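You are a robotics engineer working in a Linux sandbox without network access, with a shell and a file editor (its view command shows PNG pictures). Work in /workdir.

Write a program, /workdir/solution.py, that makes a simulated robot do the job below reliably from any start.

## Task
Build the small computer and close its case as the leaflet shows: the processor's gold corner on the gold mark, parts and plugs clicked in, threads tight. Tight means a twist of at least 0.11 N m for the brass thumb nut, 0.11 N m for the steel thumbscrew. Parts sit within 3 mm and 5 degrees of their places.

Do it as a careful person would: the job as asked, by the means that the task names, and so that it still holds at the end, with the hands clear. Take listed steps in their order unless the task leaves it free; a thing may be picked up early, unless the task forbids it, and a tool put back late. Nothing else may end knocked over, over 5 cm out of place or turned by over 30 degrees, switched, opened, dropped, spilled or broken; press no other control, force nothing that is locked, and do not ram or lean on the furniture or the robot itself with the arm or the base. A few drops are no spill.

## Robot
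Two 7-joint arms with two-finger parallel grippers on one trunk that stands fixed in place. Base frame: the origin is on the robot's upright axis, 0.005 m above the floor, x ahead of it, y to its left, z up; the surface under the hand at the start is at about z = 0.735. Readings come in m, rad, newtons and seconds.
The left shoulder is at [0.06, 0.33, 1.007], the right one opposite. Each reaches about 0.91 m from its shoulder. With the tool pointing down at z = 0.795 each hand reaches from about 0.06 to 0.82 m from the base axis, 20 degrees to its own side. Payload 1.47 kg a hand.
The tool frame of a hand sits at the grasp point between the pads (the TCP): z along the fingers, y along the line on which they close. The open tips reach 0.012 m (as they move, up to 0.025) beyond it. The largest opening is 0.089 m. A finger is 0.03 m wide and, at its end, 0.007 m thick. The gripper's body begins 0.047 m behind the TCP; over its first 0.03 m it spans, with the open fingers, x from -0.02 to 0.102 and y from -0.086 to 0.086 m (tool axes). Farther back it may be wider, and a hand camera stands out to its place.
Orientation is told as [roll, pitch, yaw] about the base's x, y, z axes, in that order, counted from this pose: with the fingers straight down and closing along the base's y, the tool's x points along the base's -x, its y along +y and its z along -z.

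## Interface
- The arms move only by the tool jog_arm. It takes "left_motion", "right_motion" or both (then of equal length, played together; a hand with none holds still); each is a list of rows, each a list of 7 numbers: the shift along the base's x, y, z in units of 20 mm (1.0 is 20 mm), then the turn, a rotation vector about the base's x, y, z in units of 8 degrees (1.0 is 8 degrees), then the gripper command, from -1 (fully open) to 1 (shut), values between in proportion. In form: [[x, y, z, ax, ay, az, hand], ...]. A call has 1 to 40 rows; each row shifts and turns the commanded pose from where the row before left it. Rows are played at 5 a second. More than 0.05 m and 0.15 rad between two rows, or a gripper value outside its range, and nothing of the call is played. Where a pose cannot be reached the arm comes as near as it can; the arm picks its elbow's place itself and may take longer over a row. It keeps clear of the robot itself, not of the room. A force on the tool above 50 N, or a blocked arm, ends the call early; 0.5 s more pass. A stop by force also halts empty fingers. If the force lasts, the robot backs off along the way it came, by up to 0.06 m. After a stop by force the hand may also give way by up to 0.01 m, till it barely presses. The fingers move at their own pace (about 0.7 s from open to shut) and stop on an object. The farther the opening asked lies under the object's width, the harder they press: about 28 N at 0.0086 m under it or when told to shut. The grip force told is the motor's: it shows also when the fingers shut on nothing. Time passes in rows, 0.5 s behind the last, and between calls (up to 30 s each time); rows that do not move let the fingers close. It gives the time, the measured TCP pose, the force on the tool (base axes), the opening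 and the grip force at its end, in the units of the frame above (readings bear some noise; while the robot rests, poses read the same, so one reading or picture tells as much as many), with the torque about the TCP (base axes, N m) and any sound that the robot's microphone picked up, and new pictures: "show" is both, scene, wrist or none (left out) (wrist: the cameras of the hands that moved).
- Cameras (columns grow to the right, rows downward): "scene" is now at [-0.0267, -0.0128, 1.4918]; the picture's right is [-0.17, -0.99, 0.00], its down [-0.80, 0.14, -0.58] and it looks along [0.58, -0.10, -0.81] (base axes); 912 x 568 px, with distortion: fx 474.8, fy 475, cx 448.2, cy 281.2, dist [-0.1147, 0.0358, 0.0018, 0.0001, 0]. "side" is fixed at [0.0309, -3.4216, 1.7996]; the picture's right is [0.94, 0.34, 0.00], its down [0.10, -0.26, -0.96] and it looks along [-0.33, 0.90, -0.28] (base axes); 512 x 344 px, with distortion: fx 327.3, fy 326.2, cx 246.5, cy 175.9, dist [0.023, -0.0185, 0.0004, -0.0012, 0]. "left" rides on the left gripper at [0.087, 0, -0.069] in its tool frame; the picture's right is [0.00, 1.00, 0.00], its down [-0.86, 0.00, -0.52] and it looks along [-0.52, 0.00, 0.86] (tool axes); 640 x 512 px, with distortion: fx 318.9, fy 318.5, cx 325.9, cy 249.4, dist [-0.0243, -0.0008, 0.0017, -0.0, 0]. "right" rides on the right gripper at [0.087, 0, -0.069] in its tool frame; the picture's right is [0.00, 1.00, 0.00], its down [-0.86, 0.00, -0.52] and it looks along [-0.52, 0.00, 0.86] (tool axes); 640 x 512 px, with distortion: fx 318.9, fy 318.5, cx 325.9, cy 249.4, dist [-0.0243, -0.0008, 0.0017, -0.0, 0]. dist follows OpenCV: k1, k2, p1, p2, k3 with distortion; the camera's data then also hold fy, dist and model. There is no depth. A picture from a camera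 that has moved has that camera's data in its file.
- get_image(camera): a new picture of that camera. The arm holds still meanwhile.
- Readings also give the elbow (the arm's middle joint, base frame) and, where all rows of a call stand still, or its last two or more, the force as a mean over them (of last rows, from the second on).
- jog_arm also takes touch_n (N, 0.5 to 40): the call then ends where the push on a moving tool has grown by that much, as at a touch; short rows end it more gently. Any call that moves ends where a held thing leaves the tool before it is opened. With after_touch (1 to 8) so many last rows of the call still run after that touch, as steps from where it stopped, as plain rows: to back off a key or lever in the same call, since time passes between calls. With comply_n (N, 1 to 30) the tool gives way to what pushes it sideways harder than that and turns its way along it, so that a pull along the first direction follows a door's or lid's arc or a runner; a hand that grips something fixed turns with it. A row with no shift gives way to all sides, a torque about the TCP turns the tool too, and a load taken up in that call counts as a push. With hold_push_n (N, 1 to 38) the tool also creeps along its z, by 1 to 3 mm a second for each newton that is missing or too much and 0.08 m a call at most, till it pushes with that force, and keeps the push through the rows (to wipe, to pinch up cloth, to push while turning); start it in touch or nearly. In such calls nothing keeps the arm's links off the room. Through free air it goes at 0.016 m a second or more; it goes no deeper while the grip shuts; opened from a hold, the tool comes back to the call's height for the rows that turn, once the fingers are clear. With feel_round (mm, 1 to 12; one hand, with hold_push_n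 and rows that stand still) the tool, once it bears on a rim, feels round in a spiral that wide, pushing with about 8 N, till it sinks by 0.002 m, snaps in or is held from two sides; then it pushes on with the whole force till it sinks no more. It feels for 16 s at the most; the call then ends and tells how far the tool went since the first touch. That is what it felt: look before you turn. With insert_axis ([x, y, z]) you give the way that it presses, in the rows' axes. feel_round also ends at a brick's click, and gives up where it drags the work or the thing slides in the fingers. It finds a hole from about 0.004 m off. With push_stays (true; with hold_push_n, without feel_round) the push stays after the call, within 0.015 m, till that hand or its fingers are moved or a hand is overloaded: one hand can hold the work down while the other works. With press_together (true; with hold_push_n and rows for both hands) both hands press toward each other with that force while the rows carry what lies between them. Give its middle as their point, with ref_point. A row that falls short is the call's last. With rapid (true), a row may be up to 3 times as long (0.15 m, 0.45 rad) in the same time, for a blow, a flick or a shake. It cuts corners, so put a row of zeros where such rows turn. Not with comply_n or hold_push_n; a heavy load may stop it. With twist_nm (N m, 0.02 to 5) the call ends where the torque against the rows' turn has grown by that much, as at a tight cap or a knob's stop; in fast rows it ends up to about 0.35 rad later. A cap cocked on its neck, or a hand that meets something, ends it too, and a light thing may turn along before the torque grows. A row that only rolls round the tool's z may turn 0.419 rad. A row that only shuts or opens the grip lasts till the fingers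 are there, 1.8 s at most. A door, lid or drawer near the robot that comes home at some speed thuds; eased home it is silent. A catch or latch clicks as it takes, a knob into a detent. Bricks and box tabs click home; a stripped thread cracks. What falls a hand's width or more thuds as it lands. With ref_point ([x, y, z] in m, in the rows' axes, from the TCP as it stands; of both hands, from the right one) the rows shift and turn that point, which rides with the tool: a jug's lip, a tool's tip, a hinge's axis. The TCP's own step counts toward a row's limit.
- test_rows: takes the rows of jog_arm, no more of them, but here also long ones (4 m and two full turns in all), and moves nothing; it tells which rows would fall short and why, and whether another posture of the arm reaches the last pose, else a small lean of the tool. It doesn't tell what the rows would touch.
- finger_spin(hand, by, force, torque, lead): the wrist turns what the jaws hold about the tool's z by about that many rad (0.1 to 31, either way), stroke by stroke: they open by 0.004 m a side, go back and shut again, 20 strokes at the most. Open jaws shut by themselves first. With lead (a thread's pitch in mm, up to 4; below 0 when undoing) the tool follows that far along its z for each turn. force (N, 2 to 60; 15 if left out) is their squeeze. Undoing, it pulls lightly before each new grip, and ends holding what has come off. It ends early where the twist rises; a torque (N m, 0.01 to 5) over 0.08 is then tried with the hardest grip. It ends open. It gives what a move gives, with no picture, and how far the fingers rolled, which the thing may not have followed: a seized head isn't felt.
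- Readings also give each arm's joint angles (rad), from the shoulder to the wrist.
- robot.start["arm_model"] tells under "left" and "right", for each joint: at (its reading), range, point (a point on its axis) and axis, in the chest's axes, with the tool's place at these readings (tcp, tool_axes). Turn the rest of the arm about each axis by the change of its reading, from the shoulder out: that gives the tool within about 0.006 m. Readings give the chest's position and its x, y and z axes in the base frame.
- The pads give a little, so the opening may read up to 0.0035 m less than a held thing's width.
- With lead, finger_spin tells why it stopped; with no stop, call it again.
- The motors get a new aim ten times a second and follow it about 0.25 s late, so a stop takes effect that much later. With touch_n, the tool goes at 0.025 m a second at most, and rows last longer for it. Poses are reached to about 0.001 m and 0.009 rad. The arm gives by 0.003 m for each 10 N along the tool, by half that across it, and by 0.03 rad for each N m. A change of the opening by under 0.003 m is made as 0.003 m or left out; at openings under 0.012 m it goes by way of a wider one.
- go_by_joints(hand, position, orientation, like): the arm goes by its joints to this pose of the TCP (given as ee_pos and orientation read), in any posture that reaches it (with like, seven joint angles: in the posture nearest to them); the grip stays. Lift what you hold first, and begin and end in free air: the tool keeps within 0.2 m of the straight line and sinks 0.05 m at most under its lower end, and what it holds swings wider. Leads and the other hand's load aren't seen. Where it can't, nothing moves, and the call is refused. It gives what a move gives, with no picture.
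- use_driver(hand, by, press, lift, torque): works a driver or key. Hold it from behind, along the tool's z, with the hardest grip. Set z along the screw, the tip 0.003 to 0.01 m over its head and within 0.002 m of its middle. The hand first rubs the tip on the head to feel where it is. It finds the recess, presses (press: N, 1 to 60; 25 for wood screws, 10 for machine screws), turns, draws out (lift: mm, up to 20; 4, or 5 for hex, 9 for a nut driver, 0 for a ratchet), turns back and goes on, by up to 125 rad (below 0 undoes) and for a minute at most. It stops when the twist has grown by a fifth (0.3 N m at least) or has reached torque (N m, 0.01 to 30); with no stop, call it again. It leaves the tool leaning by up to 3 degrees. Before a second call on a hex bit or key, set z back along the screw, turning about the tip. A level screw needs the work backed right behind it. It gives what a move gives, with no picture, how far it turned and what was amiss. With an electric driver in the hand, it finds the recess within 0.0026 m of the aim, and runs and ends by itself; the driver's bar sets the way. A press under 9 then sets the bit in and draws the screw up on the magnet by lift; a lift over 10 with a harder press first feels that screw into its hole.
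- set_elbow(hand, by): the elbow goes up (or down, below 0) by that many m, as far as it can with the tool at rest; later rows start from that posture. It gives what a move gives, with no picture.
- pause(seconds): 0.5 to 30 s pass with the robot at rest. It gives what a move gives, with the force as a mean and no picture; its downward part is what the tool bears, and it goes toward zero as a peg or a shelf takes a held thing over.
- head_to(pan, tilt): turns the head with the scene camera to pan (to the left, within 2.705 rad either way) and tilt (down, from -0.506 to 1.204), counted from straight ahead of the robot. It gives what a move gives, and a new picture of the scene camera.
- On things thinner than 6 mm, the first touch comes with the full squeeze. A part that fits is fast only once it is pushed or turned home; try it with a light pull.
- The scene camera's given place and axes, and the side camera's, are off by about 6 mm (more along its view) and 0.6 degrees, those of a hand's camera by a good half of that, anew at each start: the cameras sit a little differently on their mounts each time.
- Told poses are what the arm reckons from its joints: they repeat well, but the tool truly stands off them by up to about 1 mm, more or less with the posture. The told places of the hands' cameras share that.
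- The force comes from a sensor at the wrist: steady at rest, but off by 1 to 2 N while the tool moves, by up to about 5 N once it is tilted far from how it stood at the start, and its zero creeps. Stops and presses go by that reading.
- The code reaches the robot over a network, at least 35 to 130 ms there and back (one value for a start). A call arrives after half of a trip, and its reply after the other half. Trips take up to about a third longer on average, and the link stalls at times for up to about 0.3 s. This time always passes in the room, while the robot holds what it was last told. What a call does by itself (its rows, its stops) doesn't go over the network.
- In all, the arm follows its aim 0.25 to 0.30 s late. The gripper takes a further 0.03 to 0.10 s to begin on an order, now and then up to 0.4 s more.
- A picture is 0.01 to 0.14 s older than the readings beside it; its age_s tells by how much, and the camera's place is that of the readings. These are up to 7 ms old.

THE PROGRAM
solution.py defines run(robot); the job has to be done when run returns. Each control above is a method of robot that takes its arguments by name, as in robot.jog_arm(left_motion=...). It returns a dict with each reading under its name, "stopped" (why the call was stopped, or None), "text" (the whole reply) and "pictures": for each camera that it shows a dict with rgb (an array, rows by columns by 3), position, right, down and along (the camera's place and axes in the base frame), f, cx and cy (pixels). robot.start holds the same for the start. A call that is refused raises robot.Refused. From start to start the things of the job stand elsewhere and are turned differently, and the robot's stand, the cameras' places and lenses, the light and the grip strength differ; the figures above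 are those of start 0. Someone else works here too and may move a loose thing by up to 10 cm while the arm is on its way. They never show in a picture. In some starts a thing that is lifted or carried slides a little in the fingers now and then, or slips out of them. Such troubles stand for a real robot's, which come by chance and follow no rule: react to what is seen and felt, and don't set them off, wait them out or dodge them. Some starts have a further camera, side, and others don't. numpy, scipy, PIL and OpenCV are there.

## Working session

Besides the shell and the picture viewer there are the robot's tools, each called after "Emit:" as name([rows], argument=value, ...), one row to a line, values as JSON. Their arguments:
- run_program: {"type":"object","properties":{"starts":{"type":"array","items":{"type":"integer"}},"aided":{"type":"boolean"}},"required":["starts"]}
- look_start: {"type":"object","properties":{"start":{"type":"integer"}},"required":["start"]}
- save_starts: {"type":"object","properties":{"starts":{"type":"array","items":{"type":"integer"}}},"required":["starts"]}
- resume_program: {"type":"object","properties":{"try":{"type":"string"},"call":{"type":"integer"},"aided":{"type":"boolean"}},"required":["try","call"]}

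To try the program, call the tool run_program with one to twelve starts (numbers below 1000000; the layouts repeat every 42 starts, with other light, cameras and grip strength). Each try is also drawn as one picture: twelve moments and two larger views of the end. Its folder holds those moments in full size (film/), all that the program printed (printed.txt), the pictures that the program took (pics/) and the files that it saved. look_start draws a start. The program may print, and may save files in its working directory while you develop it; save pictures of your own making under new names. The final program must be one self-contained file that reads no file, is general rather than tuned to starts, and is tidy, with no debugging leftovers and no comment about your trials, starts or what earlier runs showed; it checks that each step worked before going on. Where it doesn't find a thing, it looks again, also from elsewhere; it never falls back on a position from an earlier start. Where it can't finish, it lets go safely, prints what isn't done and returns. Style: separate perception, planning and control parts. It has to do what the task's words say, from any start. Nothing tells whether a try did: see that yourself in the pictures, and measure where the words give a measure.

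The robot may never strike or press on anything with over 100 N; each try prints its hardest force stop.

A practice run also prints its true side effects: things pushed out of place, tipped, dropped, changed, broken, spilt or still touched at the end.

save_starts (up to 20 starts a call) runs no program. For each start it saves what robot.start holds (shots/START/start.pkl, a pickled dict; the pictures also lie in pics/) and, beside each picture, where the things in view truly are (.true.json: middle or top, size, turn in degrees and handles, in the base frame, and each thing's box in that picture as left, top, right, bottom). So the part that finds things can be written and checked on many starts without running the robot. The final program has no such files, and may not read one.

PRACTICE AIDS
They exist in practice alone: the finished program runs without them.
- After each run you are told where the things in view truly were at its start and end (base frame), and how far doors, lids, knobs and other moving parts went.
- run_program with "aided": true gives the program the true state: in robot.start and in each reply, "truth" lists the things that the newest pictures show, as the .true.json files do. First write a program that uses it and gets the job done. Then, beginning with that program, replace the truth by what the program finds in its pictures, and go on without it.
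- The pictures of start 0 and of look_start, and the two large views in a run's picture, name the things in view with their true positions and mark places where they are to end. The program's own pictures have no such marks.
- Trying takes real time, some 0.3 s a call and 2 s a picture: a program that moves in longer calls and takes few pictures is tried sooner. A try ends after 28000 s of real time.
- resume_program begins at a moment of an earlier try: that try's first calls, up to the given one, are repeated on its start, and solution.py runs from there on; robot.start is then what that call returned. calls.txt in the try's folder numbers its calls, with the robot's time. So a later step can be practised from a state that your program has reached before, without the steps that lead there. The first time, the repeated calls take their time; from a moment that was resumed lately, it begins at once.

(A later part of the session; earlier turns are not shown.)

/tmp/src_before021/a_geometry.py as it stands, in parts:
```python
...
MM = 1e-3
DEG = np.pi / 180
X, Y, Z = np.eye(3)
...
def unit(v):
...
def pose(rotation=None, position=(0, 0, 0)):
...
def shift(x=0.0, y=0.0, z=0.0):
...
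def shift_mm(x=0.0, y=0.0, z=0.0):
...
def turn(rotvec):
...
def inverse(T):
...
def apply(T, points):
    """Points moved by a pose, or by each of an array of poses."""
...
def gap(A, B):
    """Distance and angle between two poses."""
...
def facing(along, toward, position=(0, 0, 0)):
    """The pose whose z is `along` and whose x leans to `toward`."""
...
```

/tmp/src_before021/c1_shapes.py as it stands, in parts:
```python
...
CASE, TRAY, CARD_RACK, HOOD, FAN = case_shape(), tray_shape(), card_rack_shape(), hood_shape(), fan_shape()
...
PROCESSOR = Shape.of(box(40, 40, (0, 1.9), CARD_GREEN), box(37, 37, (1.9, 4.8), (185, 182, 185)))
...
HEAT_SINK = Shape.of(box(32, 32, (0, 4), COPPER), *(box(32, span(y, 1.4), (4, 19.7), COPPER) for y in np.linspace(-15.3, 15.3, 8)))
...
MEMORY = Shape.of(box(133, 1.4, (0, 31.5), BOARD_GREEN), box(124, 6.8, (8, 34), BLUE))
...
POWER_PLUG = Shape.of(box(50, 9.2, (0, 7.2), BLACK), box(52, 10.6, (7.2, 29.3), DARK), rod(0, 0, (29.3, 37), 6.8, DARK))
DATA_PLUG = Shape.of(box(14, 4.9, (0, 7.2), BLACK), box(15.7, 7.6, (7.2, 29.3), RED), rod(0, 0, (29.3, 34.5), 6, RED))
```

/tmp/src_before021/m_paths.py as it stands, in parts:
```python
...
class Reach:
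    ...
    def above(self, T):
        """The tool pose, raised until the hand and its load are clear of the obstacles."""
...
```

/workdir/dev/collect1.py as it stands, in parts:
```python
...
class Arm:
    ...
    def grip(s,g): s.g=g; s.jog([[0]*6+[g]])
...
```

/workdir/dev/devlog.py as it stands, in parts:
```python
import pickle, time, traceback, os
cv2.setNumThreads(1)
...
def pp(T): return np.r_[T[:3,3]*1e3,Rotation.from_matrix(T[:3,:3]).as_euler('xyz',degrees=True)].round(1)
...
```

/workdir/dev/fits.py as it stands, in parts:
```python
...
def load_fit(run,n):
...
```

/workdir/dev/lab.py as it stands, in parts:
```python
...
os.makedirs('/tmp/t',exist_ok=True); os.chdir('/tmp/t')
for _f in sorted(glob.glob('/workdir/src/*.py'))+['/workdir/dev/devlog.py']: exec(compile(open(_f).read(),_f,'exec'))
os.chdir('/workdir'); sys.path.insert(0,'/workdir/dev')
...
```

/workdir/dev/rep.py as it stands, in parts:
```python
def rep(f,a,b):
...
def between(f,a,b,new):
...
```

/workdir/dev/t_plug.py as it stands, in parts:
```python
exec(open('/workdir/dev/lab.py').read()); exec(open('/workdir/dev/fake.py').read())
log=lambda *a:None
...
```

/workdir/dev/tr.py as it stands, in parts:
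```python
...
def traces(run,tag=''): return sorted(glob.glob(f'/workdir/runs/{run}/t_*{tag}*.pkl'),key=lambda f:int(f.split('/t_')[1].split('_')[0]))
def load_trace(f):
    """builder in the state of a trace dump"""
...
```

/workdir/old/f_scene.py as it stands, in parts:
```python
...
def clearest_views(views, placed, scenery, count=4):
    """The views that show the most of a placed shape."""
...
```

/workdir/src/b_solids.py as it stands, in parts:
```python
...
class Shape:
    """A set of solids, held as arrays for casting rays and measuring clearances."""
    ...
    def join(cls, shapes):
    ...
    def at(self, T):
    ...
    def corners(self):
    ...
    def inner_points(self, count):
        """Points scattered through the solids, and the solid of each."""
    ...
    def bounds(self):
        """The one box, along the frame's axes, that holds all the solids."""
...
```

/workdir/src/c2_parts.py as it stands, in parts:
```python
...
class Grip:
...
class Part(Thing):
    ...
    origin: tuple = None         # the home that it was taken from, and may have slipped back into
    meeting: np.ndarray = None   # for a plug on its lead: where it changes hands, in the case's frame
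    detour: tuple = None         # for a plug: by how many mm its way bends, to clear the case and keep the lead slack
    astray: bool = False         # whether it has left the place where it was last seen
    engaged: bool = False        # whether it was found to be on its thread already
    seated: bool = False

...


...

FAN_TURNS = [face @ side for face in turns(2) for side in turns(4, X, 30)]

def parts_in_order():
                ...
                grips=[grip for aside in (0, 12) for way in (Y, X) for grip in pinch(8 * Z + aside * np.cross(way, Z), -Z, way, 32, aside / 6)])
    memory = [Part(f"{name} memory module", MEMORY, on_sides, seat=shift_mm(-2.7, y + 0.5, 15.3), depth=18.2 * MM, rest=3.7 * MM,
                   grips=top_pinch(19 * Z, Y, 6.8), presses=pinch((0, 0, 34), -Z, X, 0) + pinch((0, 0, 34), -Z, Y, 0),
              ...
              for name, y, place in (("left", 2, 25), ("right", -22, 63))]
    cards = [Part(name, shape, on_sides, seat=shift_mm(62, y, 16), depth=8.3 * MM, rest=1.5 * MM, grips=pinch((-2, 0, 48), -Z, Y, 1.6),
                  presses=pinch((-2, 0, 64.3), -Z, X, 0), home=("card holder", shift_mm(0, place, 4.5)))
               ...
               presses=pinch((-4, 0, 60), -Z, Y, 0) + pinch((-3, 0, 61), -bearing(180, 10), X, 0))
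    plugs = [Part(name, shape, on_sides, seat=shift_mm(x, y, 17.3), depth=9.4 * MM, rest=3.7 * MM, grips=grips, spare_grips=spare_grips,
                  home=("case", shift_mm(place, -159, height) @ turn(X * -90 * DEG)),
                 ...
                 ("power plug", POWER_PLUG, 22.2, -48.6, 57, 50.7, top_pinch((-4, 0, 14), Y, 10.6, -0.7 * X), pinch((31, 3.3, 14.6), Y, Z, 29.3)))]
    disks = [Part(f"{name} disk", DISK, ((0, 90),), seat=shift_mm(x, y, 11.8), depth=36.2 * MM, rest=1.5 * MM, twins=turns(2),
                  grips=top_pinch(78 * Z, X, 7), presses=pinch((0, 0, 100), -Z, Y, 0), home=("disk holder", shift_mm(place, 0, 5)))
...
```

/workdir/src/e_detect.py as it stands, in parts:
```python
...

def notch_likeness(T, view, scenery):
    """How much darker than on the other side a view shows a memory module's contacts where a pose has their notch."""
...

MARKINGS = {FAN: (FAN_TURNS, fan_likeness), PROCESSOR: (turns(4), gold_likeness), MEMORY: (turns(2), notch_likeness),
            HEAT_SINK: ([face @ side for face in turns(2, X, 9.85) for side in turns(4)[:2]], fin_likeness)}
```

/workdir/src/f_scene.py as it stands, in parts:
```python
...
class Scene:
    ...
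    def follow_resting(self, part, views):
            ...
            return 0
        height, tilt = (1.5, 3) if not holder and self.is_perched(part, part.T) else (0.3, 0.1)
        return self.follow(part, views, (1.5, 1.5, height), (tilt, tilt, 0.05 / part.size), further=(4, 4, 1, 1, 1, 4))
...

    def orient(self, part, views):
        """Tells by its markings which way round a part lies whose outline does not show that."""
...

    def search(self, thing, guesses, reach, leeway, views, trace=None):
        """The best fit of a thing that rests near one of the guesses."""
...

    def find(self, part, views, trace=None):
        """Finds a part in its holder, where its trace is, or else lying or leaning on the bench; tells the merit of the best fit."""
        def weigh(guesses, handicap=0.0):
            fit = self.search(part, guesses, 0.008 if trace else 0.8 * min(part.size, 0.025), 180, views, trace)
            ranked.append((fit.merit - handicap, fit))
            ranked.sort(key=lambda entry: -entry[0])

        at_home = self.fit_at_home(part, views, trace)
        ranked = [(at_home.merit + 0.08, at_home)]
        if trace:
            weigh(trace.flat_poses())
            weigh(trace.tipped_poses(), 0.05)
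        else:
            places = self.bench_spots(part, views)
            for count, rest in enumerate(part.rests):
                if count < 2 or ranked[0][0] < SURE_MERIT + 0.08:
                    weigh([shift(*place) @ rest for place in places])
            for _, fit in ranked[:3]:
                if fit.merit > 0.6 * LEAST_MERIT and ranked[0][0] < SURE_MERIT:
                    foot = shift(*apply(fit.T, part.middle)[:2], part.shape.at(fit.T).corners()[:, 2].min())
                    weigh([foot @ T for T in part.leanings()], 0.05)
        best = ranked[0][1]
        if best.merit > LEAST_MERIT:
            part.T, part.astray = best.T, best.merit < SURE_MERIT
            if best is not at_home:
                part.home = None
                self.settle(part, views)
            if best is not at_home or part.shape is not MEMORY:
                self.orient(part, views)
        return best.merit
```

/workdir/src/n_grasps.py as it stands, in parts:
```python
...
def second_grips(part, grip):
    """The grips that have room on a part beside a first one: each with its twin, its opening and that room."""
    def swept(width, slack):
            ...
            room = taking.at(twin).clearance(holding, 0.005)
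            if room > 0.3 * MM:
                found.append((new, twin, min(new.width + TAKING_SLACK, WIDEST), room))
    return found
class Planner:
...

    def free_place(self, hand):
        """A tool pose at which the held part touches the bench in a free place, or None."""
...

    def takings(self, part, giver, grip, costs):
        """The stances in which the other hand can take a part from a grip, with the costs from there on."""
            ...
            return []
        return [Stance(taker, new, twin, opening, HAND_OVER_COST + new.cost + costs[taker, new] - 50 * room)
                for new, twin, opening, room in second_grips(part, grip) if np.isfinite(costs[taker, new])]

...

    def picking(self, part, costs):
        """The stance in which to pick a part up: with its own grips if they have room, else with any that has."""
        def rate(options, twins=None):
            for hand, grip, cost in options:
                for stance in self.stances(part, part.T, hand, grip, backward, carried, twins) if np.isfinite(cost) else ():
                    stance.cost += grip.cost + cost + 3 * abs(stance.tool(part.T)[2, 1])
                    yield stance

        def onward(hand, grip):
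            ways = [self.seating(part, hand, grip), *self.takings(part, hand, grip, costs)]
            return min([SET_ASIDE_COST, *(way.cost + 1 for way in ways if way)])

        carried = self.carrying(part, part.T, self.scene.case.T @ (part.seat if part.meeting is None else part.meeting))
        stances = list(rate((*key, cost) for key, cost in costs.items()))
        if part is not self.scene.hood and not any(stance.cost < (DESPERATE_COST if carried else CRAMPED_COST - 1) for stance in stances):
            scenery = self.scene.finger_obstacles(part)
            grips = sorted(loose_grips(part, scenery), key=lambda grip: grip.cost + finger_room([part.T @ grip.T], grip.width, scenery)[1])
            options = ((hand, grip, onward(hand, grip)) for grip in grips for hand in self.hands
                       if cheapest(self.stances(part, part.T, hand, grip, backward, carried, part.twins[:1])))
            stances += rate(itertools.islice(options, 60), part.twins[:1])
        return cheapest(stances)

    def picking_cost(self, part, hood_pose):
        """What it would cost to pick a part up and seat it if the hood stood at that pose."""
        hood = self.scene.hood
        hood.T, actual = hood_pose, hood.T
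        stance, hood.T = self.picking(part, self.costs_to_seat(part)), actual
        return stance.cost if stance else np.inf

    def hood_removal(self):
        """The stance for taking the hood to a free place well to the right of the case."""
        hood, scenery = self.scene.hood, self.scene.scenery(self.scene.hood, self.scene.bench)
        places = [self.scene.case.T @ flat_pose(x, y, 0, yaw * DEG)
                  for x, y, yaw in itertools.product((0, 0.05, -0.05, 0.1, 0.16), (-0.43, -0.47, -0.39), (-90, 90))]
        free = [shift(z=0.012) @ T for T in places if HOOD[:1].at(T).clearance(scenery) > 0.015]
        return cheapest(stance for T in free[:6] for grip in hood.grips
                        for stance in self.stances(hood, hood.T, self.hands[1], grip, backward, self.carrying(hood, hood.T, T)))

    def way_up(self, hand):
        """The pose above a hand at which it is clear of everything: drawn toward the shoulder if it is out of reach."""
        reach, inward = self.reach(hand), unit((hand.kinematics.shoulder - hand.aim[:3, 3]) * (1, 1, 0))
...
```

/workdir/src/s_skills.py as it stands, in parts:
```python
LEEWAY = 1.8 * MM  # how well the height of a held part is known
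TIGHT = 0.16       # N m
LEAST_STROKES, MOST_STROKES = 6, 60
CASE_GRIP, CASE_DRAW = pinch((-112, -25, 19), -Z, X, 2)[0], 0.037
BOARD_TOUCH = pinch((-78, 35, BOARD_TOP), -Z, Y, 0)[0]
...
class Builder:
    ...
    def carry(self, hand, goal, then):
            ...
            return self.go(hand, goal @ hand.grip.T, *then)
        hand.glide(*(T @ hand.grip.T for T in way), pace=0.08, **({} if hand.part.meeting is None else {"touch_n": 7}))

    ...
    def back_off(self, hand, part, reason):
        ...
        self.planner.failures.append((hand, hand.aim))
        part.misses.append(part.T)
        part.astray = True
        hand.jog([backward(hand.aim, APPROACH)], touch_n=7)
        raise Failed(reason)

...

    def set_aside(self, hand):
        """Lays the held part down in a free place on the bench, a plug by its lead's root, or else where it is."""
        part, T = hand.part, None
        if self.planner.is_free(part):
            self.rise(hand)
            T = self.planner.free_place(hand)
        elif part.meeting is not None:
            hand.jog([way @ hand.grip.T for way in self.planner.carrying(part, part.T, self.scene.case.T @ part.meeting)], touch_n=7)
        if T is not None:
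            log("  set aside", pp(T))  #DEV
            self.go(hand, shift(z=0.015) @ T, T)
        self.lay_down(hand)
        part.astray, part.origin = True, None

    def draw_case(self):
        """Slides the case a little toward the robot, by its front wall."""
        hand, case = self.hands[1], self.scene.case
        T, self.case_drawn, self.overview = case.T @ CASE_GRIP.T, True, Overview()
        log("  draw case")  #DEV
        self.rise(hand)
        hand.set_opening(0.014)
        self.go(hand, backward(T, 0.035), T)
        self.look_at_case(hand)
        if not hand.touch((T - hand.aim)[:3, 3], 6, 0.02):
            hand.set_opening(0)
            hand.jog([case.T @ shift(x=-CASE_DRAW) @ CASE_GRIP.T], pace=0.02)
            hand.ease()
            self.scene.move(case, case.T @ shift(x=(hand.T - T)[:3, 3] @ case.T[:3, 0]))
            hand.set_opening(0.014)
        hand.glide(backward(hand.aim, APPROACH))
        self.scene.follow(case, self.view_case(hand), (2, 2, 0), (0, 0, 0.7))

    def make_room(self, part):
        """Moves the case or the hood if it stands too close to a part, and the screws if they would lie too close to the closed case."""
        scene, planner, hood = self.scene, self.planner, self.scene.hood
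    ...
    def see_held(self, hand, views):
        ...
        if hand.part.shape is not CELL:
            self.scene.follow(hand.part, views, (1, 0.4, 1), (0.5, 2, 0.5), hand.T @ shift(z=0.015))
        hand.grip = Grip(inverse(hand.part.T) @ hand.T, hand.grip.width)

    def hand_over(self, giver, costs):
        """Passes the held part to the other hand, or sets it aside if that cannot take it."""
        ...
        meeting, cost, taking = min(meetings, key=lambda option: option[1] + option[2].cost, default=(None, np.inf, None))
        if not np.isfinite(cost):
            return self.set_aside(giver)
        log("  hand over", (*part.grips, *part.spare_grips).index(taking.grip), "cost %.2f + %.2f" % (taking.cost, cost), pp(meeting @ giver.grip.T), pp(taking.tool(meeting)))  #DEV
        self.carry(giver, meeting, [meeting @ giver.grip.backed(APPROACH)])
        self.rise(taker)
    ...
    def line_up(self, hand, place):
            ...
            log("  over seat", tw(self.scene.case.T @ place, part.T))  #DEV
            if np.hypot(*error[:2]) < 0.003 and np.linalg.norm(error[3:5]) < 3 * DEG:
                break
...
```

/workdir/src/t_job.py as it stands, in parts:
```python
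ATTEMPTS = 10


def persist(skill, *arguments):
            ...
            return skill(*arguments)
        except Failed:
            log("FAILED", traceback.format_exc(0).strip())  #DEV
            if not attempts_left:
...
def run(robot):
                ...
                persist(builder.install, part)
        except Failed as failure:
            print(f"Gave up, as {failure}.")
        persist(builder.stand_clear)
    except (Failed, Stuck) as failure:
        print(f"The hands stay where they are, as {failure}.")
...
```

View /tmp/m.png

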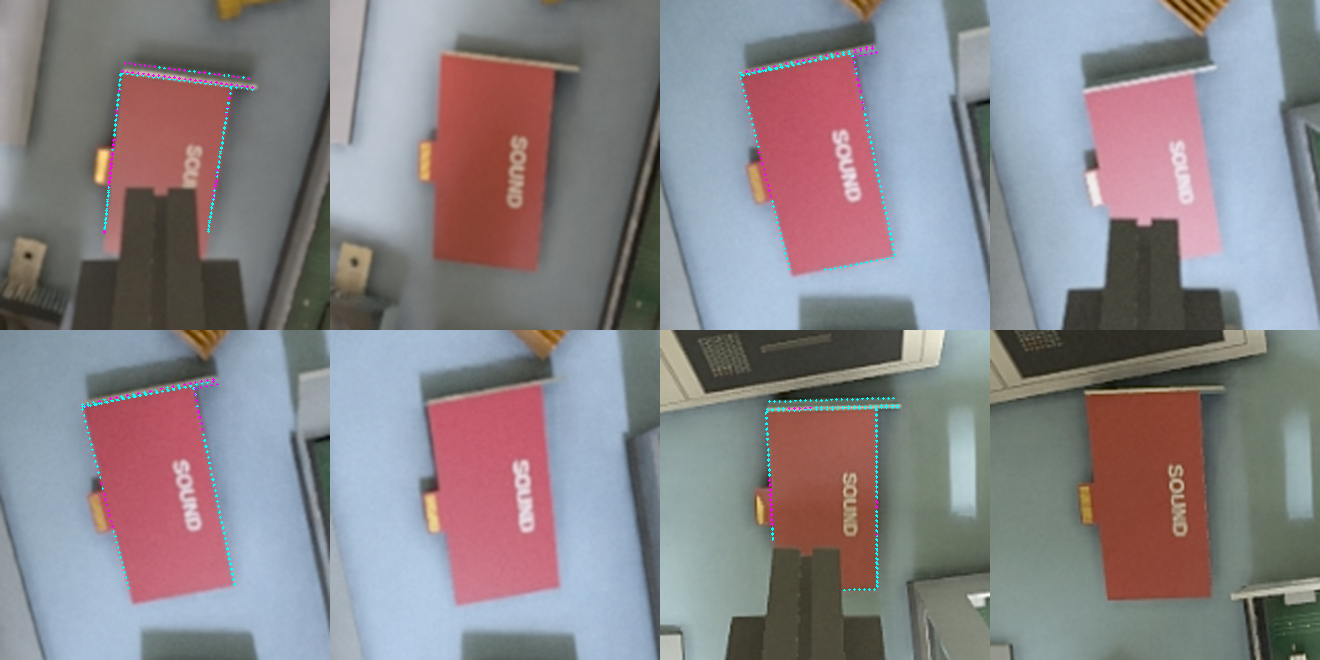

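```bash
cd /workdir && for a in "3 heat" "12 clock" "12 network"; do set -- $a; awk "/^PART/{f=0} /^PART $2/{f=1} f" runs/021_start$1/log.txt | grep "pick\|set aside\|hand over" | head -9 | sed 's/  */ /g'; echo; done; cat > /tmp/t_sink.py <<'EOF'
import sys; sys.argv=['x']
exec(open('/workdir/dev/tr.py').read())
log=lambda *a:None
f=traces('021_start3','heat')[2]; B,S,p,V,pairs,former=load_trace(f); P=B.planner
tr=Trace(p,former,pairs,S.bench.placed,S.scenery(p)); print(S.find(p,V,tr),pp(p.T))
costs=P.costs_to_seat(p); print({(h.side[0],p.grips.index(g)):round(c,1) for (h,g),c in costs.items() if np.isfinite(c)})
t=time.time(); st=P.picking(p,costs); print(st.hand.side,st.cost,pp(st.grip.T),st.grip.width,time.time()-t)
for d in (np.zeros(6),)+tuple(np.random.default_rng(0).normal(size=(4,6))*np.repeat((.7*MM,DEG),3)):
    g=Grip(twisted(st.grip.T,d),st.grip.width); tk=sorted(P.takings(p,st.hand,g,costs),key=lambda t:t.cost)
    st.hand.part,st.hand.grip=p,g; t=time.time()
    print([(p.grips.index(t.grip),round(t.cost,1),round(P.meeting(st.hand,t)[1],1)) for t in tk[:6]],[round(r[3]*1e3,1) for r in second_grips(p,g)],time.time()-t)
EOF
OMP_NUM_THREADS=1 python /tmp/t_sink.py
```

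```text
 pick left 2 cost 0.50 width 32.0 open 49.9 [339.4 240.1 779.4 180. 0. -83.3]
 pick right 8 cost 4.42 width 32.0 open 49.9 [292.8 237.8 772.8 178.4 0. 72.2]
 pick right 8 cost 4.63 width 32.0 open 49.9 [261.8 225.1 785.5 179.2 0. 47.3]
 set aside [ 645.6 -211. 788. 179.2 0. 47.5]
 pick right 8 cost 4.28 width 19.7 open 37.6 [ 651.8 -205.6 789. 180. 0. 137.1]
 hand over 6 cost 5.24 + 0.62 [428.7 209.1 862. 135.4 -35. 179.6] [422.8 252.2 853.2 135.5 -35.2 -60.1]
 pick left 8 cost 5.94 width 32.0 open 49.9 [394.2 132.7 802.4 154.1 0. -71.2]
 pick left 8 cost 5.94 width 32.0 open 44.7 [393.9 129.4 802.2 153.4 0. -71.4]
 set aside [443.1 280.5 787.3 151.6 -5.4 -71.3]

 pick right 0 cost 0.04 width 3.2 open 21.1 [ 385.6 75.1 773.9 -180. -0. 80.7]
 pick right 4 cost 15.54 width 20.0 open 24.2 [412.3 56.8 762.9 174.5 0. -53.7]
 set aside [ 404.3 -224. 759.2 180. 0. 90. ]
 pick right 4 cost 14.16 width 20.0 open 37.9 [ 406.6 -233.4 762.8 179.9 -33. -51.5]
 set aside [ 404.3 -224. 764.9 179.9 -33. -51.5]
 pick left 4 cost 12.43 width 20.0 open 37.9 [ 407.3 -214.1 758.8 -180. 0. 83.3]
 set aside [ 404.3 -224. 759. 180. -0. 83.3]
 pick left 4 cost 12.67 width 20.0 open 37.9 [ 405.7 -223.4 758.7 -180. 0. 81.9]
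 set aside [ 404.3 -224. 759. 180. -0. 81.9]

 pick left 1 cost 0.11 width 1.6 open 19.5 [ 685.7 367.9 811. -180. 0. 8.2]
 pick left 2 cost 13.67 width 19.0 open 31.7 [791.7 382.6 769.1 180. 14. 157.5]
 set aside [ 556.6 328.7 769. -179.9 13.9 157.9]
 pick left 2 cost 12.96 width 19.0 open 36.9 [ 559.5 326.4 767.5 -177.5 0. -22. ]
 set aside [ 556.6 328.7 768.5 -177.4 -0. -22.3]
 pick left 2 cost 12.96 width 19.0 open 36.9 [ 557.8 328.5 767. -177.4 0. -22.1]
 set aside [ 556.6 328.7 768.6 -177.4 -0. -22.2]
 pick right 2 cost 6.58 width 68.0 open 85.9 [558.5 316.6 757.8 180. -33. 67.5]
 hand over 1 cost 2.85 + 0.80 [ 571.2 164.5 885.9 135. 0.6 -179.8] [535.3 220. 873.3 139.2 -21. -22.1]

0.6845470714556997 [ 645.1 -212.8  762.9   90.     0.   137.1]
{('l', 0): 0.1, ('l', 1): 0.1, ('l', 2): 0.1, ('l', 3): 0.1, ('l', 4): 0.3, ('l', 5): 0.3, ('l', 6): 0.3, ('l', 7): 0.3, ('r', 0): 0.0, ('r', 1): 0.0, ('r', 2): 0.0, ('r', 3): 0.0, ('r', 4): 0.2, ('r', 5): 0.2, ('r', 6): 0.2, ('r', 7): 0.2}
right 4.278462628293266 [ 0.  26.1  9.8 90.   0.   0. ] 0.0197 4.276693820953369
[(2, 3.0, 0.7), (2, 3.0, 0.7), (3, 3.0, 0.7), (3, 3.0, 0.7), (6, 5.2, 0.7), (6, 5.2, 0.7)] [0.5, 0.5, 0.5, 0.5, 0.5, 0.5, 0.5, 0.5] 1.0581073760986328
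[] [] 3.5762786865234375e-06
[] [] 2.384185791015625e-06
[] [] 1.430511474609375e-06
[(2, 3.0, 0.7), (2, 3.0, 0.7), (3, 3.0, 0.7), (3, 3.0, 0.7), (6, 5.2, 0.7), (7, 5.2, 0.7)] [0.4, 0.4, 0.4, 0.4, 0.4, 0.4] 1.0700020790100098
```

```bash
cd /workdir && cat > /tmp/t_room.py <<'EOF'
exec(open('/workdir/dev/lab.py').read()); exec(open('/workdir/dev/fake.py').read())
seen=set()
for p in parts_in_order():
    if p.spare_grips and id(p.shape) not in seen:
        seen.add(id(p.shape)); G=(*p.grips,*p.spare_grips)
        for i,g in enumerate(G):
            best={}
            for new,tw_,o,r in second_grips(p,g): best[G.index(new)]=max(best.get(G.index(new),0),round(r*1e3,1))
            if best and i%2==0: print(p.name,i,{k:v for k,v in best.items() if k%2==0 or k-1 not in best})
EOF
OMP_NUM_THREADS=1 python /tmp/t_room.py; sed -n '/def inner_points/,/def bounds/p;/def clearance/,/^def /p' src/b_solids.py; grep -n "^BENCH\b\|^WALLS\|^BENCH =" src/c1_shapes.py | cut -c1-200
```

```text
rear thumb nut 0 {4: 5.0, 6: 5.0}
rear thumb nut 2 {4: 5.0, 6: 5.0}
rear thumb nut 4 {0: 5.0, 2: 5.0, 8: 3.0}
rear thumb nut 6 {0: 5.0, 2: 5.0, 8: 5.0}
rear thumb nut 8 {4: 3.0, 6: 5.0}
case fan 0 {6: 5.0, 8: 5.0, 12: 5.0, 15: 4.1, 16: 5.0, 20: 5.0}
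case fan 2 {6: 5.0, 8: 5.0, 12: 5.0}
case fan 4 {6: 5.0, 8: 5.0, 12: 5.0}
case fan 6 {0: 5.0, 2: 5.0, 4: 5.0, 16: 5.0, 20: 5.0}
case fan 8 {0: 5.0, 2: 5.0, 4: 5.0, 14: 5.0, 18: 5.0}
case fan 10 {16: 5.0, 20: 5.0}
case fan 12 {0: 5.0, 2: 5.0, 4: 5.0, 14: 5.0, 18: 5.0}
case fan 14 {1: 4.1, 8: 5.0, 12: 5.0}
case fan 16 {0: 5.0, 3: 4.7, 6: 5.0, 10: 5.0}
case fan 18 {8: 5.0, 12: 5.0}
case fan 20 {0: 5.0, 3: 4.7, 6: 5.0, 10: 5.0}
data plug 0 {6: 3.3}
data plug 2 {6: 2.8}
data plug 6 {0: 3.4, 2: 2.9}
power plug 0 {6: 4.0}
power plug 4 {6: 4.9}
power plug 6 {0: 4.0, 4: 4.9}
left thumbscrew 0 {14: 5.0, 16: 5.0}
left thumbscrew 2 {10: 1.5, 14: 5.0, 16: 5.0}
left thumbscrew 4 {10: 2.7, 14: 5.0, 16: 5.0}
left thumbscrew 6 {14: 4.2, 16: 5.0}
left thumbscrew 8 {10: 0.5, 14: 5.0, 16: 5.0}
left thumbscrew 10 {2: 1.5, 4: 2.7, 8: 0.5}
left thumbscrew 12 {14: 3.0, 16: 3.7}
left thumbscrew 14 {0: 5.0, 2: 5.0, 4: 5.0, 6: 3.7, 8: 5.0, 12: 3.0}
left thumbscrew 16 {0: 5.0, 2: 5.0, 4: 5.0, 6: 5.0, 8: 5.0, 12: 3.7}
    def inner_points(self, count):
        """Points scattered through the solids, and the solid of each."""
        random, volume = np.random.default_rng(0), np.prod(self.half + MM, 1)
        solids = random.choice(len(self), count, p=volume / volume.sum())
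        offsets = self.half[solids] * random.uniform(-0.8, 0.8, (count, 3))
        return self.centre[solids] + np.einsum("nij,nj->ni", self.R[solids], offsets), solids

    def bounds(self):
    def clearance(self, other, enough=0.03):
        """A lower bound of the distance to another shape (below 0: they overlap), by separating axes."""
        offset = np.einsum("bji,abj->abi", other.R, self.centre[:, None] - other.centre)
        rough = np.linalg.norm(np.maximum(np.abs(offset) - other.half, 0), axis=2) - self.radius[:, None]
        a, b = np.nonzero((rough < enough) & self.hard[:, None] & other.hard)
        if not len(a):
            return enough
        A, B = self.R[a].transpose(0, 2, 1), other.R[b].transpose(0, 2, 1)
        axes = np.concatenate([A, B, unit(np.cross(A[:, :, None], B[:, None]).reshape(-1, 9, 3) + 1e-7)], 1)

        def extent(R, half, is_round):
            parts = np.abs(axes @ R) * half[:, None]
            return np.where(is_round[:, None], np.hypot(parts[..., 0], parts[..., 1]), parts[..., :2].sum(2)) + parts[..., 2]

        apart = np.abs(np.einsum("nki,ni->nk", axes, self.centre[a] - other.centre[b])) \
            - extent(self.R[a], self.half[a], self.round[a]) - extent(other.R[b], other.half[b], other.round[b])
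        return min(enough, apart.max(1).min())
84:BENCH = Shape.of(box((0, 710), (-1247, 0), (-30, 0), BENCH_BLUE))
85:WALLS = Shape.of(box(4000, (22, 500), (-700, 1500), WHITE), box((720, 1200), 4000, (-700, 1500), WHITE))
```

```bash
cd /workdir && cat > /tmp/e1.py <<'EOF'
exec(open('/workdir/dev/rep.py').read())
f='src/c2_parts.py'
rep(f,'''    meeting: np.ndarray = None   # for a plug on its lead: where it changes hands, in the case's frame
''','''    berth: np.ndarray = None     # for a plug on its lead: where it can lie, in the case's frame
    meeting: np.ndarray = None   # for a plug: where it changes hands, in the case's frame
''')
rep(f,'''    engaged: bool = False ''','''    strayed: bool = False        # whether it has lain loose, so that only its markings tell its way round
    engaged: bool = False ''')
between(f,'    plugs = [Part(name','    disks = [','''    plugs = [plug("data plug", DATA_PLUG, (-60, -50), (6.5, -159, 49.3), (-54, -115, 67), (12, 0, 1),
                  top_pinch((-10, 0, 19), Y, 8.3, -0.7 * X), pinch((0, 2.2, 0), Y, X, 15.7) + pinch((0, -0.8, 2), Y, X, 15.7, 4)),
             plug("power plug", POWER_PLUG, (22.2, -48.6), (57, -159, 50.7), (28, -124, 64), (0, 0, 7),
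                  top_pinch((-4, 0, 14), Y, 10.6, -0.7 * X),
                  pinch((31, 3.3, 14.6), Y, Z, 29.3) + pinch((33, 1.8, 14.6), unit(Y + 0.14 * X), Z, 29.3, 2.5))]
''')
rep(f,'''FAN_TURNS = [''','''def plug(name, shape, socket, berth, meeting, detour, grips, spare_grips):
    """A plug that lies on the power supply; the places are in mm."""
    berth = shift_mm(*berth) @ turn(X * -90 * DEG)
    return Part(name, shape, ((90, 0), (-90, 0)), seat=shift_mm(*socket, 17.3), depth=9.4 * MM, rest=3.7 * MM,
                grips=grips, spare_grips=spare_grips, home=("case", berth), berth=berth,
                meeting=shift_mm(*meeting) @ turn(X * -55 * DEG), detour=detour)


FAN_TURNS = [''')
rep(f,'MEMORY, on_sides, seat','MEMORY, (*on_sides, overturned), seat')
rep(f,'cards = [Part(name, shape, on_sides,','cards = [Part(name, shape, ((90, -8.7), (-90, -0.7), (0, 90)),')

f='src/e_detect.py'
between(f,'def notch_likeness','MARKINGS =','''def edge_likeness(shape, T, view, scenery):
    """How many more of a shape's edges than by chance a view shows where a pose has them."""
    fit = fit_shape(shape, T, freedom(T, 0.5, 0.5), [view], scenery, 3, 0)
    return fit.count * (fit.support - 0.28)


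def contact_likeness(T, view, scenery):
    """How well a view shows a memory module's strip of contacts, and the dark notch in it, where a pose has them."""
    red = surface_colours(MEMORY, T, [(x, 0, 2.2) for x in (6.5, 7.7, 8.9, -6.5, -7.7, -8.9)], view, scenery)[:, 0]
    return red[3:].min() - red[:3].min() + 0.1 * edge_likeness(MEMORY, T, view, scenery)


''')
s=open('/workdir/'+f).read(); i=s.index('MARKINGS =')
open('/workdir/'+f,'w').write(s[:i]+'''MARKINGS = {FAN: (FAN_TURNS, fan_likeness), PROCESSOR: (turns(4), gold_likeness),
            MEMORY: ([face @ side for face in turns(2, X, 21) for side in turns(2)], contact_likeness),
            HEAT_SINK: ([face @ side for face in turns(2, X, 9.85) for side in turns(4)[:2]],
                        functools.partial(edge_likeness, HEAT_SINK))}
''')
EOF
python /tmp/e1.py; cat dev/rep.py; cat > /tmp/t_ram.py <<'EOF'
import sys; sys.argv=['x']
exec(open('/workdir/dev/fits.py').read())
log=lambda *a:None
ways,marks=MARKINGS[MEMORY]
for f in sorted(glob.glob('runs/02[01]_start*/f_*memory-module.pkl')+glob.glob('runs/018_start2[2-5]/f_*memory-module.pkl')):
    run=f.split('/')[1]; n=int(os.path.basename(f).split('_')[1]); d=pickle.load(open(f,'rb'))
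    if len(d['views'])!=2: continue
    try: S,p,V,d=load_fit(run,n)
    except IndexError: continue
    T=d['T']; h=(T[2,3]-S.level)*1e3
    if h<35: continue
    sc=S.scenery(p); m=np.array([sum(marks(T@w,v,sc) for v in V) for w in ways])
    print(run[:3],run[9:],n,(m[1:]-m[0]).round(1),end=' | ',flush=True)
EOF
OMP_NUM_THREADS=1 python /tmp/t_ram.py
```

```text
def rep(f,a,b):
    f='/workdir/'+f; s=open(f).read(); assert s.count(a)==1,(f,a,s.count(a)); open(f,'w').write(s.replace(a,b))
def between(f,a,b,new):
    f='/workdir/'+f; s=open(f).read(); assert s.count(a)==1,(f,a,s.count(a)); i=s.index(a); j=s.index(b,i+1) if b else len(s); open(f,'w').write(s[:i]+new+s[j:])
018 22 530 [ -2. -12. -12.] | 018 22 573 [ -5.1 -16.3 -16.3] | 018 23 567 [ 0.  -9.7 -9.7] | 018 23 612 [ 0.  -7.9 -7.9] | 018 24 617 [ -1.5 -11.1 -11. ] | 018 24 665 [ -4.9 -16.2 -16.2] | 018 25 497 [ -4.3 -12.7 -12.7] | 018 25 539 [ -5.7 -14.4 -14.4] | 020 23 202 [-2.8 -9.8 -9.8] | 020 25 41 [ -2.9 -11.  -11. ] | 020 28 47 [ 0.  -5.5 -5.5] | 020 28 97 [ 0.  -6.3 -6.3] | 020 28 100 [ 0.  -8.6 -8.6] | 021 0 59 [ 4.1 -8.  -9.1] | 021 0 121 [ -4.8 -13.2 -13.2] | 021 0 229 [  1.2 -12.7 -12.7] | 021 12 433 [ -4.5 -10.6 -10.6] | 021 12 436 [ -2.6 -11.  -11. ] | 021 17 279 [-2.9 -9.9 -9.9] | 021 29 474 [-0.   7.7  7.7] | 021 29 477 [-0.  12.7 12.7] | 021 29 541 [-0.8  5.6  5.6] | 021 29 544 [0.6 9.5 9.5] | 021 29 579 [-0.1  4.4  4.4] | 021 29 658 [ 0.1 10.9 10.9] | 021 3 956 [-0.  -8.9 -8.9] | 021 3 959 [ -0.  -11.6 -11.6] | 
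```

```bash
cd /workdir && cat > /tmp/e2.py <<'EOF'
exec(open('/workdir/dev/rep.py').read())
f='src/f_scene.py'
rep(f,"height, tilt = (1.5, 3) if not holder","height, tilt = (0.7, 0.8) if not holder")
between(f,'    def orient(self','    def search(self','''    def orient(self, part, views, bias=0):
        """Tells by its markings which way round a part lies whose outline does not show that."""
        if part.shape in MARKINGS and (part.strayed or part.shape is not MEMORY):
            (ways, marks), scenery = MARKINGS[part.shape], self.scenery(part)
            views = clearest_views(views, part.placed, scenery, 12 if part.shape is FAN else 4)
            scores = [sum(marks(part.T @ way, view, scenery) for view in views) + bias * (way is ways[0]) for way in ways]
            log("    orient", part.name, np.array(scores))  #DEV
            best = ways[np.argmax(scores)]
            part.T, part.home = part.T @ best, part.home and (part.home[0], part.home[1] @ best)

''')
between(f,'    def find(self, part',None,'''    def find(self, part, views, trace=None):
        """Finds a part in its holder, where its trace is, or else lying or leaning on the bench; tells the merit of the best fit."""
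        def enter(fit, merit):
            ranked.append((merit, fit))
            ranked.sort(key=lambda entry: -entry[0])

        def weigh(guesses, odds=1.0):
            fit = self.search(part, guesses, 0.008 if trace else 0.8 * min(part.size, 0.025), 180, views, trace)
            enter(fit, odds * fit.merit)

        ranked, at_home = [], self.fit_at_home(part, views, trace)
        enter(at_home, 1.1 * at_home.merit + 0.04)
        for T in part.misses[-1:]:
            unmoved = self.fit(part, T, freedom(T, 2, 3), views, 3, trace)
            enter(unmoved, 0.8 * unmoved.merit)
        if trace:
            weigh(trace.flat_poses())
            weigh(trace.tipped_poses(), 0.88)
        else:
            places = self.bench_spots(part, views)
            for count, rest in enumerate(part.rests):
                if count < 2 or ranked[0][0] < SURE_MERIT + 0.08:
                    weigh([shift(*place) @ rest for place in places])
            for _, fit in ranked[:3]:
                if fit.merit > 0.6 * LEAST_MERIT and ranked[0][0] < SURE_MERIT:
                    foot = shift(*apply(fit.T, part.middle)[:2], part.shape.at(fit.T).corners()[:, 2].min())
                    weigh([foot @ T for T in part.leanings()], 0.88)
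        best = ranked[0][1]
        if best.merit > LEAST_MERIT:
            part.T, part.astray = best.T, best.merit < SURE_MERIT
            if best is not at_home:
                part.home, part.strayed = None, True
                self.settle(part, views)
            self.orient(part, views)
        return best.merit
''')

f='src/n_grasps.py'
rep(f,"            if room > 0.3 * MM:\n                found.append((new, twin, min(new.width + TAKING_SLACK, WIDEST), room))",
"            if room > -0.5 * MM:\n                found.append((new, twin, min(new.width + TAKING_SLACK, WIDEST), 4 * max(0, 1.5 - room / MM) - 50 * room))")
rep(f,"each with its twin, its opening and that room.","each with its twin, its opening and a cost for little room.")
rep(f,'''costs[taker, new] - 50 * room)
                for new, twin, opening, room in''','''costs[taker, new] + cost)
                for new, twin, opening, cost in''')
between(f,'    def picking(self','    def picking_cost','''    def picking(self, part, costs):
        """The stance in which to pick a part up: with its own grips if they have room, else with any that has."""
        def rated(hand, grip, onward, twins=None):
            for stance in self.stances(part, part.T, hand, grip, backward, carried, twins):
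                stance.cost += grip.cost + onward + 3 * abs(stance.tool(part.T)[2, 1])
                yield stance

        carried = self.carrying(part, part.T, self.scene.case.T @ (part.seat if part.meeting is None else part.meeting))
        best = cheapest(stance for key, cost in costs.items() if np.isfinite(cost) for stance in rated(*key, cost))
        if part is self.scene.hood or best and best.cost < (SET_ASIDE_COST + 2 if carried else CRAMPED_COST - 1):
            return best
        scenery = self.scene.finger_obstacles(part)
        grips = sorted(loose_grips(part, scenery), key=lambda grip: grip.cost + finger_room([part.T @ grip.T], grip.width, scenery)[1])
        loose = (stance for grip in grips for hand in self.hands for stance in rated(hand, grip, 1, part.twins[:1]) if np.isfinite(stance.cost))
        for count, stance in enumerate(itertools.islice(loose, 720 // len(part.twins))):
            if not best or stance.cost < best.cost:
                ways = [self.seating(part, stance.hand, stance.grip), *self.takings(part, stance.hand, stance.grip, costs)]
                stance.cost += min([SET_ASIDE_COST - 1, *(way.cost for way in ways if way)])
                best = cheapest([stance, best or stance])
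            if count > 60 and best.cost < CRAMPED_COST:
                break
        return best

    def dragging(self, part):
        """The stance for dragging a part by its top, a little way to where it has more room."""
        scene, placed = self.scene, part.placed
        scenery, points = scene.scenery(part, scene.bench), placed.inner_points(100)[0]
        length = max(part.T[:3, :3].T * part.bounds.half.T * (1, 1, 0), key=np.linalg.norm)
        overlap = min(0, placed.clearance(scenery)) - 2.5 * MM

        def is_open(step):
            return (scene.bench.placed.distance(np.r_[(part.centre + 2 * step)[:2], scene.level]) < MM
                    and all(placed.at(shift(*share * step)).clearance(scenery) > overlap for share in (0.25, 0.5, 0.75, 1)))

        steps = [distance * way[:3, :3] @ unit(length) for distance in (0.045, 0.02) for way in turns(16)]
        steps.sort(key=lambda step: -np.minimum(scenery.distance(points + step + 0.012 * Z), 0.04).mean())
        places = [part.centre + share * length for share in (0, -0.5, 0.5)]
        tops = [place + Z * (1 - placed.cast(place + Z, -Z[None])[0][0]) for place in places]
        for step, top in itertools.product(filter(is_open, steps), (top for top in tops if top[2] > scene.level)):
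            frame = inverse(part.T) @ facing(Z, step, top)
            grips = [Grip(frame @ grip.T, 0, 10 * grip.cost) for closing in (X, Y) for grip in top_pinch(0 * Z, closing, 0)]
            stance = cheapest(stance for hand, grip in itertools.product(self.hands, grips)
                              for stance in self.stances(part, part.T, hand, grip, backward, [shift(*step) @ part.T], part.twins[:1]))
            if stance:
                return stance
        return None

''')
between(f,'    def free_place(self','    def takings','''    def can_lay(self, hand, T):
        """Whether the hand can bring its part to a pose from above."""
        return bool(cheapest(self.stances(hand.part, shift(z=0.002) @ T, hand, hand.grip, upward, twins=hand.part.twins[:1])))

    def free_place(self, hand):
        """A pose at which the held part touches the bench in a free place, or None. It is turned otherwise after each failure."""
        part, scene = hand.part, self.scene
        spots = apply(scene.case.T, [(x, y, 0.02) for x in np.arange(-0.17, 0.16, 0.03) for y in np.arange(-0.5, 0.52, 0.03)])
        room = scene.scenery(part, scene.bench).distance(spots) - part.size
        attitude = hand.aim if hand.aim[2, 2] < -0.7 else facing(-Z, X)
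        for spot in spots[np.argsort(0.05 * np.linalg.norm(spots - hand.aim[:3, 3], axis=1) - np.minimum(room, 0.06))[:40]]:
            for way in turns(4):
                lying = pose((turn(Z * len(self.failures)) @ way @ attitude)[:3, :3], spot) @ inverse(hand.grip.T)
                lowest = Shape.join([part.shape, gripper_shape(hand.grip.width).at(hand.grip.T)]).at(lying).corners()[:, 2].min()
                lying = shift(z=scene.level - lowest) @ lying
                if self.can_lay(hand, lying):
                    return lying
        return None

''')

f='src/s_skills.py'
between(f,'    def set_aside(self','    def draw_case','''    def set_aside(self, hand):
        """Lays the held part down in a free place on the bench, a plug in its berth, or else where it is."""
        part, planner, case = hand.part, self.planner, self.scene.case.T
        if planner.is_free(part):
            self.rise(hand)
            T = planner.free_place(hand)
            if T is not None:
                self.go(hand, shift(z=0.015) @ T @ hand.grip.T, T @ hand.grip.T)
        elif part.meeting is not None:
            way = planner.carrying(part, part.T, case @ part.meeting) * (gap(part.T, case @ part.berth)[0] > 0.03)
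            way += [shift(z=0.008) @ case @ part.berth] * planner.can_lay(hand, case @ part.berth)
            hand.jog([T @ hand.grip.T for T in way], touch_n=LEAD_PULL)
        log("  set aside", pp(hand.T))  #DEV
        self.lay_down(hand)
        part.astray, part.origin = True, None

    def drag(self, part):
        """Drags a loose part toward the open, with the finger tips pressed lightly on its top."""
        stance = self.planner.dragging(part)
        if stance:
            hand, T = stance.hand, stance.tool(part.T)
            step = (stance.later[0] - T)[:3, 3]
            log("  nudge", hand.side, pp(T), step * 1e3)  #DEV
            self.rise(hand)
            hand.set_opening(0)
            self.go(hand, backward(T, 0.02), T, *stance.later)
            zero = hand.force
            if hand.touch(T[:3, 2] * 0.026, 2.5, 0.01):
                hand.bear_down(4, zero)
                hand.touch(step, 8, 0.02)
                part.T = shift(*step) @ part.T
            hand.jog([backward(hand.aim, APPROACH)], touch_n=7)

''')
rep(f,'''                part.misses.append(part.T)
                raise Failed(f"the fingers have no room''','''                part.misses.append(part.T)
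                if not part.home and part is not self.scene.hood:
                    self.drag(part)
                raise Failed(f"the fingers have no room''')
rep(f,'''{"touch_n": 7}))''','''{"touch_n": LEAD_PULL}))''')
rep(f,"TIGHT = 0.16       # N m\n","TIGHT = 0.16       # N m\nLEAD_PULL = 8      # N, the most that a plug may pull on its lead\n")
rep(f,'''        if not np.isfinite(cost):
            return self.set_aside(giver)
''','''        if not np.isfinite(cost):
            self.set_aside(giver)
            return self.planner.failures.append((giver, giver.aim))
''')
rep(f,'''hand.T @ shift(z=0.015))
''','''hand.T @ shift(z=0.015))
        if hand.part.shape is MEMORY and len(views) > 1:
            self.scene.orient(hand.part, views, 2)
''')
rep(f,'''            if np.hypot(*error[:2]) < 0.003 and''','''            if gap(self.scene.case.T @ place, part.T)[1] > 45 * DEG:
                raise Failed(f"the {part.name} is held the wrong way round")
            if np.hypot(*error[:2]) < 0.003 and''')

f='src/t_job.py'
rep(f,"ATTEMPTS = 10\n","ATTEMPTS = 12\nSETBACKS = Failed, ValueError, IndexError, cv2.error  # the last three come of views that show nothing of use\n")
rep(f,"        except Failed:\n            log(\"FAILED\", traceback.format_exc(0).strip())","        except SETBACKS:\n            log(\"FAILED\", traceback.format_exc(0 if isinstance(sys.exc_info()[1], Failed) else 9).strip())")
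rep(f,"        except Failed as failure:","        except SETBACKS as failure:")
rep(f,"except (Failed, Stuck) as","except (*SETBACKS, Stuck) as")
rep('dev/devlog.py',"import pickle, time, traceback, os","import pickle, time, traceback, os, sys")
EOF
python /tmp/e2.py; cat src/a_geometry.py | sed -n 1,116p | grep -v '^$' | head -100
```

```text
import collections
import functools
import itertools
from dataclasses import dataclass
import cv2
import numpy as np
from scipy import ndimage
from scipy.optimize import least_squares
from scipy.sparse.csgraph import dijkstra
from scipy.spatial.distance import cdist
from scipy.spatial.transform import Rotation
MM = 1e-3
DEG = np.pi / 180
X, Y, Z = np.eye(3)
# ======================================================================================
# Geometry: poses are 4 x 4 matrices, lengths are in metres
# ======================================================================================
def unit(v):
    return v / np.maximum(np.linalg.norm(v, axis=-1, keepdims=True), 1e-12)
def wrap(angle):
    return (angle + np.pi) % (2 * np.pi) - np.pi
def pose(rotation=None, position=(0, 0, 0)):
    T = np.eye(4)
    if rotation is not None:
        T[:3, :3] = rotation
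    T[:3, 3] = position
    return T
def shift(x=0.0, y=0.0, z=0.0):
    return pose(position=(x, y, z))
def shift_mm(x=0.0, y=0.0, z=0.0):
    return shift(x * MM, y * MM, z * MM)
def turn(rotvec):
    return pose(cv2.Rodrigues(np.asarray(rotvec, float))[0])
def inverse(T):
    return pose(T[:3, :3].T, -T[:3, :3].T @ T[:3, 3])
def rigid(T):
    """The pose without the rounding errors that long chains of products gather."""
    return pose(Rotation.from_matrix(T[:3, :3]).as_matrix(), T[:3, 3])
def apply(T, points):
    """Points moved by a pose, or by each of an array of poses."""
    return np.asarray(points) @ np.swapaxes(T[..., :3, :3], -1, -2) + (T[:3, 3] if T.ndim == 2 else T[:, None, :3, 3])
def rotvec_of(T):
    return Rotation.from_matrix(T[:3, :3]).as_rotvec()
def step_between(A, B):
    """The shift and the turn, in the base's axes, that lead from one pose to another."""
    return np.r_[B[:3, 3] - A[:3, 3], rotvec_of(B @ inverse(A))]
def stepped(T, step):
    return pose((turn(step[3:]) @ T)[:3, :3], T[:3, 3] + step[:3])
def yaw_of(T):
    return np.arctan2(T[1, 0], T[0, 0])
def flat_pose(x, y, z, yaw):
    return shift(x, y, z) @ turn(Z * yaw)
def halfway(A, B):
    return pose((A @ turn(rotvec_of(inverse(A) @ B) / 2))[:3, :3], (A[:3, 3] + B[:3, 3]) / 2)
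def gap(A, B):
    """Distance and angle between two poses."""
    return np.linalg.norm(A[:3, 3] - B[:3, 3]), np.linalg.norm(rotvec_of(inverse(A) @ B))
def axis_rotations(axis, angles):
    """One rotation matrix about the axis for each angle."""
    K = np.cross(np.eye(3), axis)
    angles = np.asarray(angles)[..., None, None]
    return np.eye(3) + np.sin(angles) * K + (1 - np.cos(angles)) * (K @ K)
def angle_about(axis, a, b):
    """The angle about the axis that turns a toward b."""
    return np.arctan2(np.cross(a, b) @ axis, np.sum(a * b, -1) - (a @ axis) * (b @ axis))
def facing(along, toward, position=(0, 0, 0)):
    """The pose whose z is `along` and whose x leans to `toward`."""
    z = unit(np.asarray(along, float))
    y = unit(np.cross(z, toward))
    return pose(np.array([np.cross(y, z), y, z]).T, position)
def bearing(azimuth, tilt=90):
    """The direction that leans from straight up toward an azimuth, both in degrees."""
    return (turn(Z * azimuth * DEG) @ turn(Y * tilt * DEG))[:3, 2]
```

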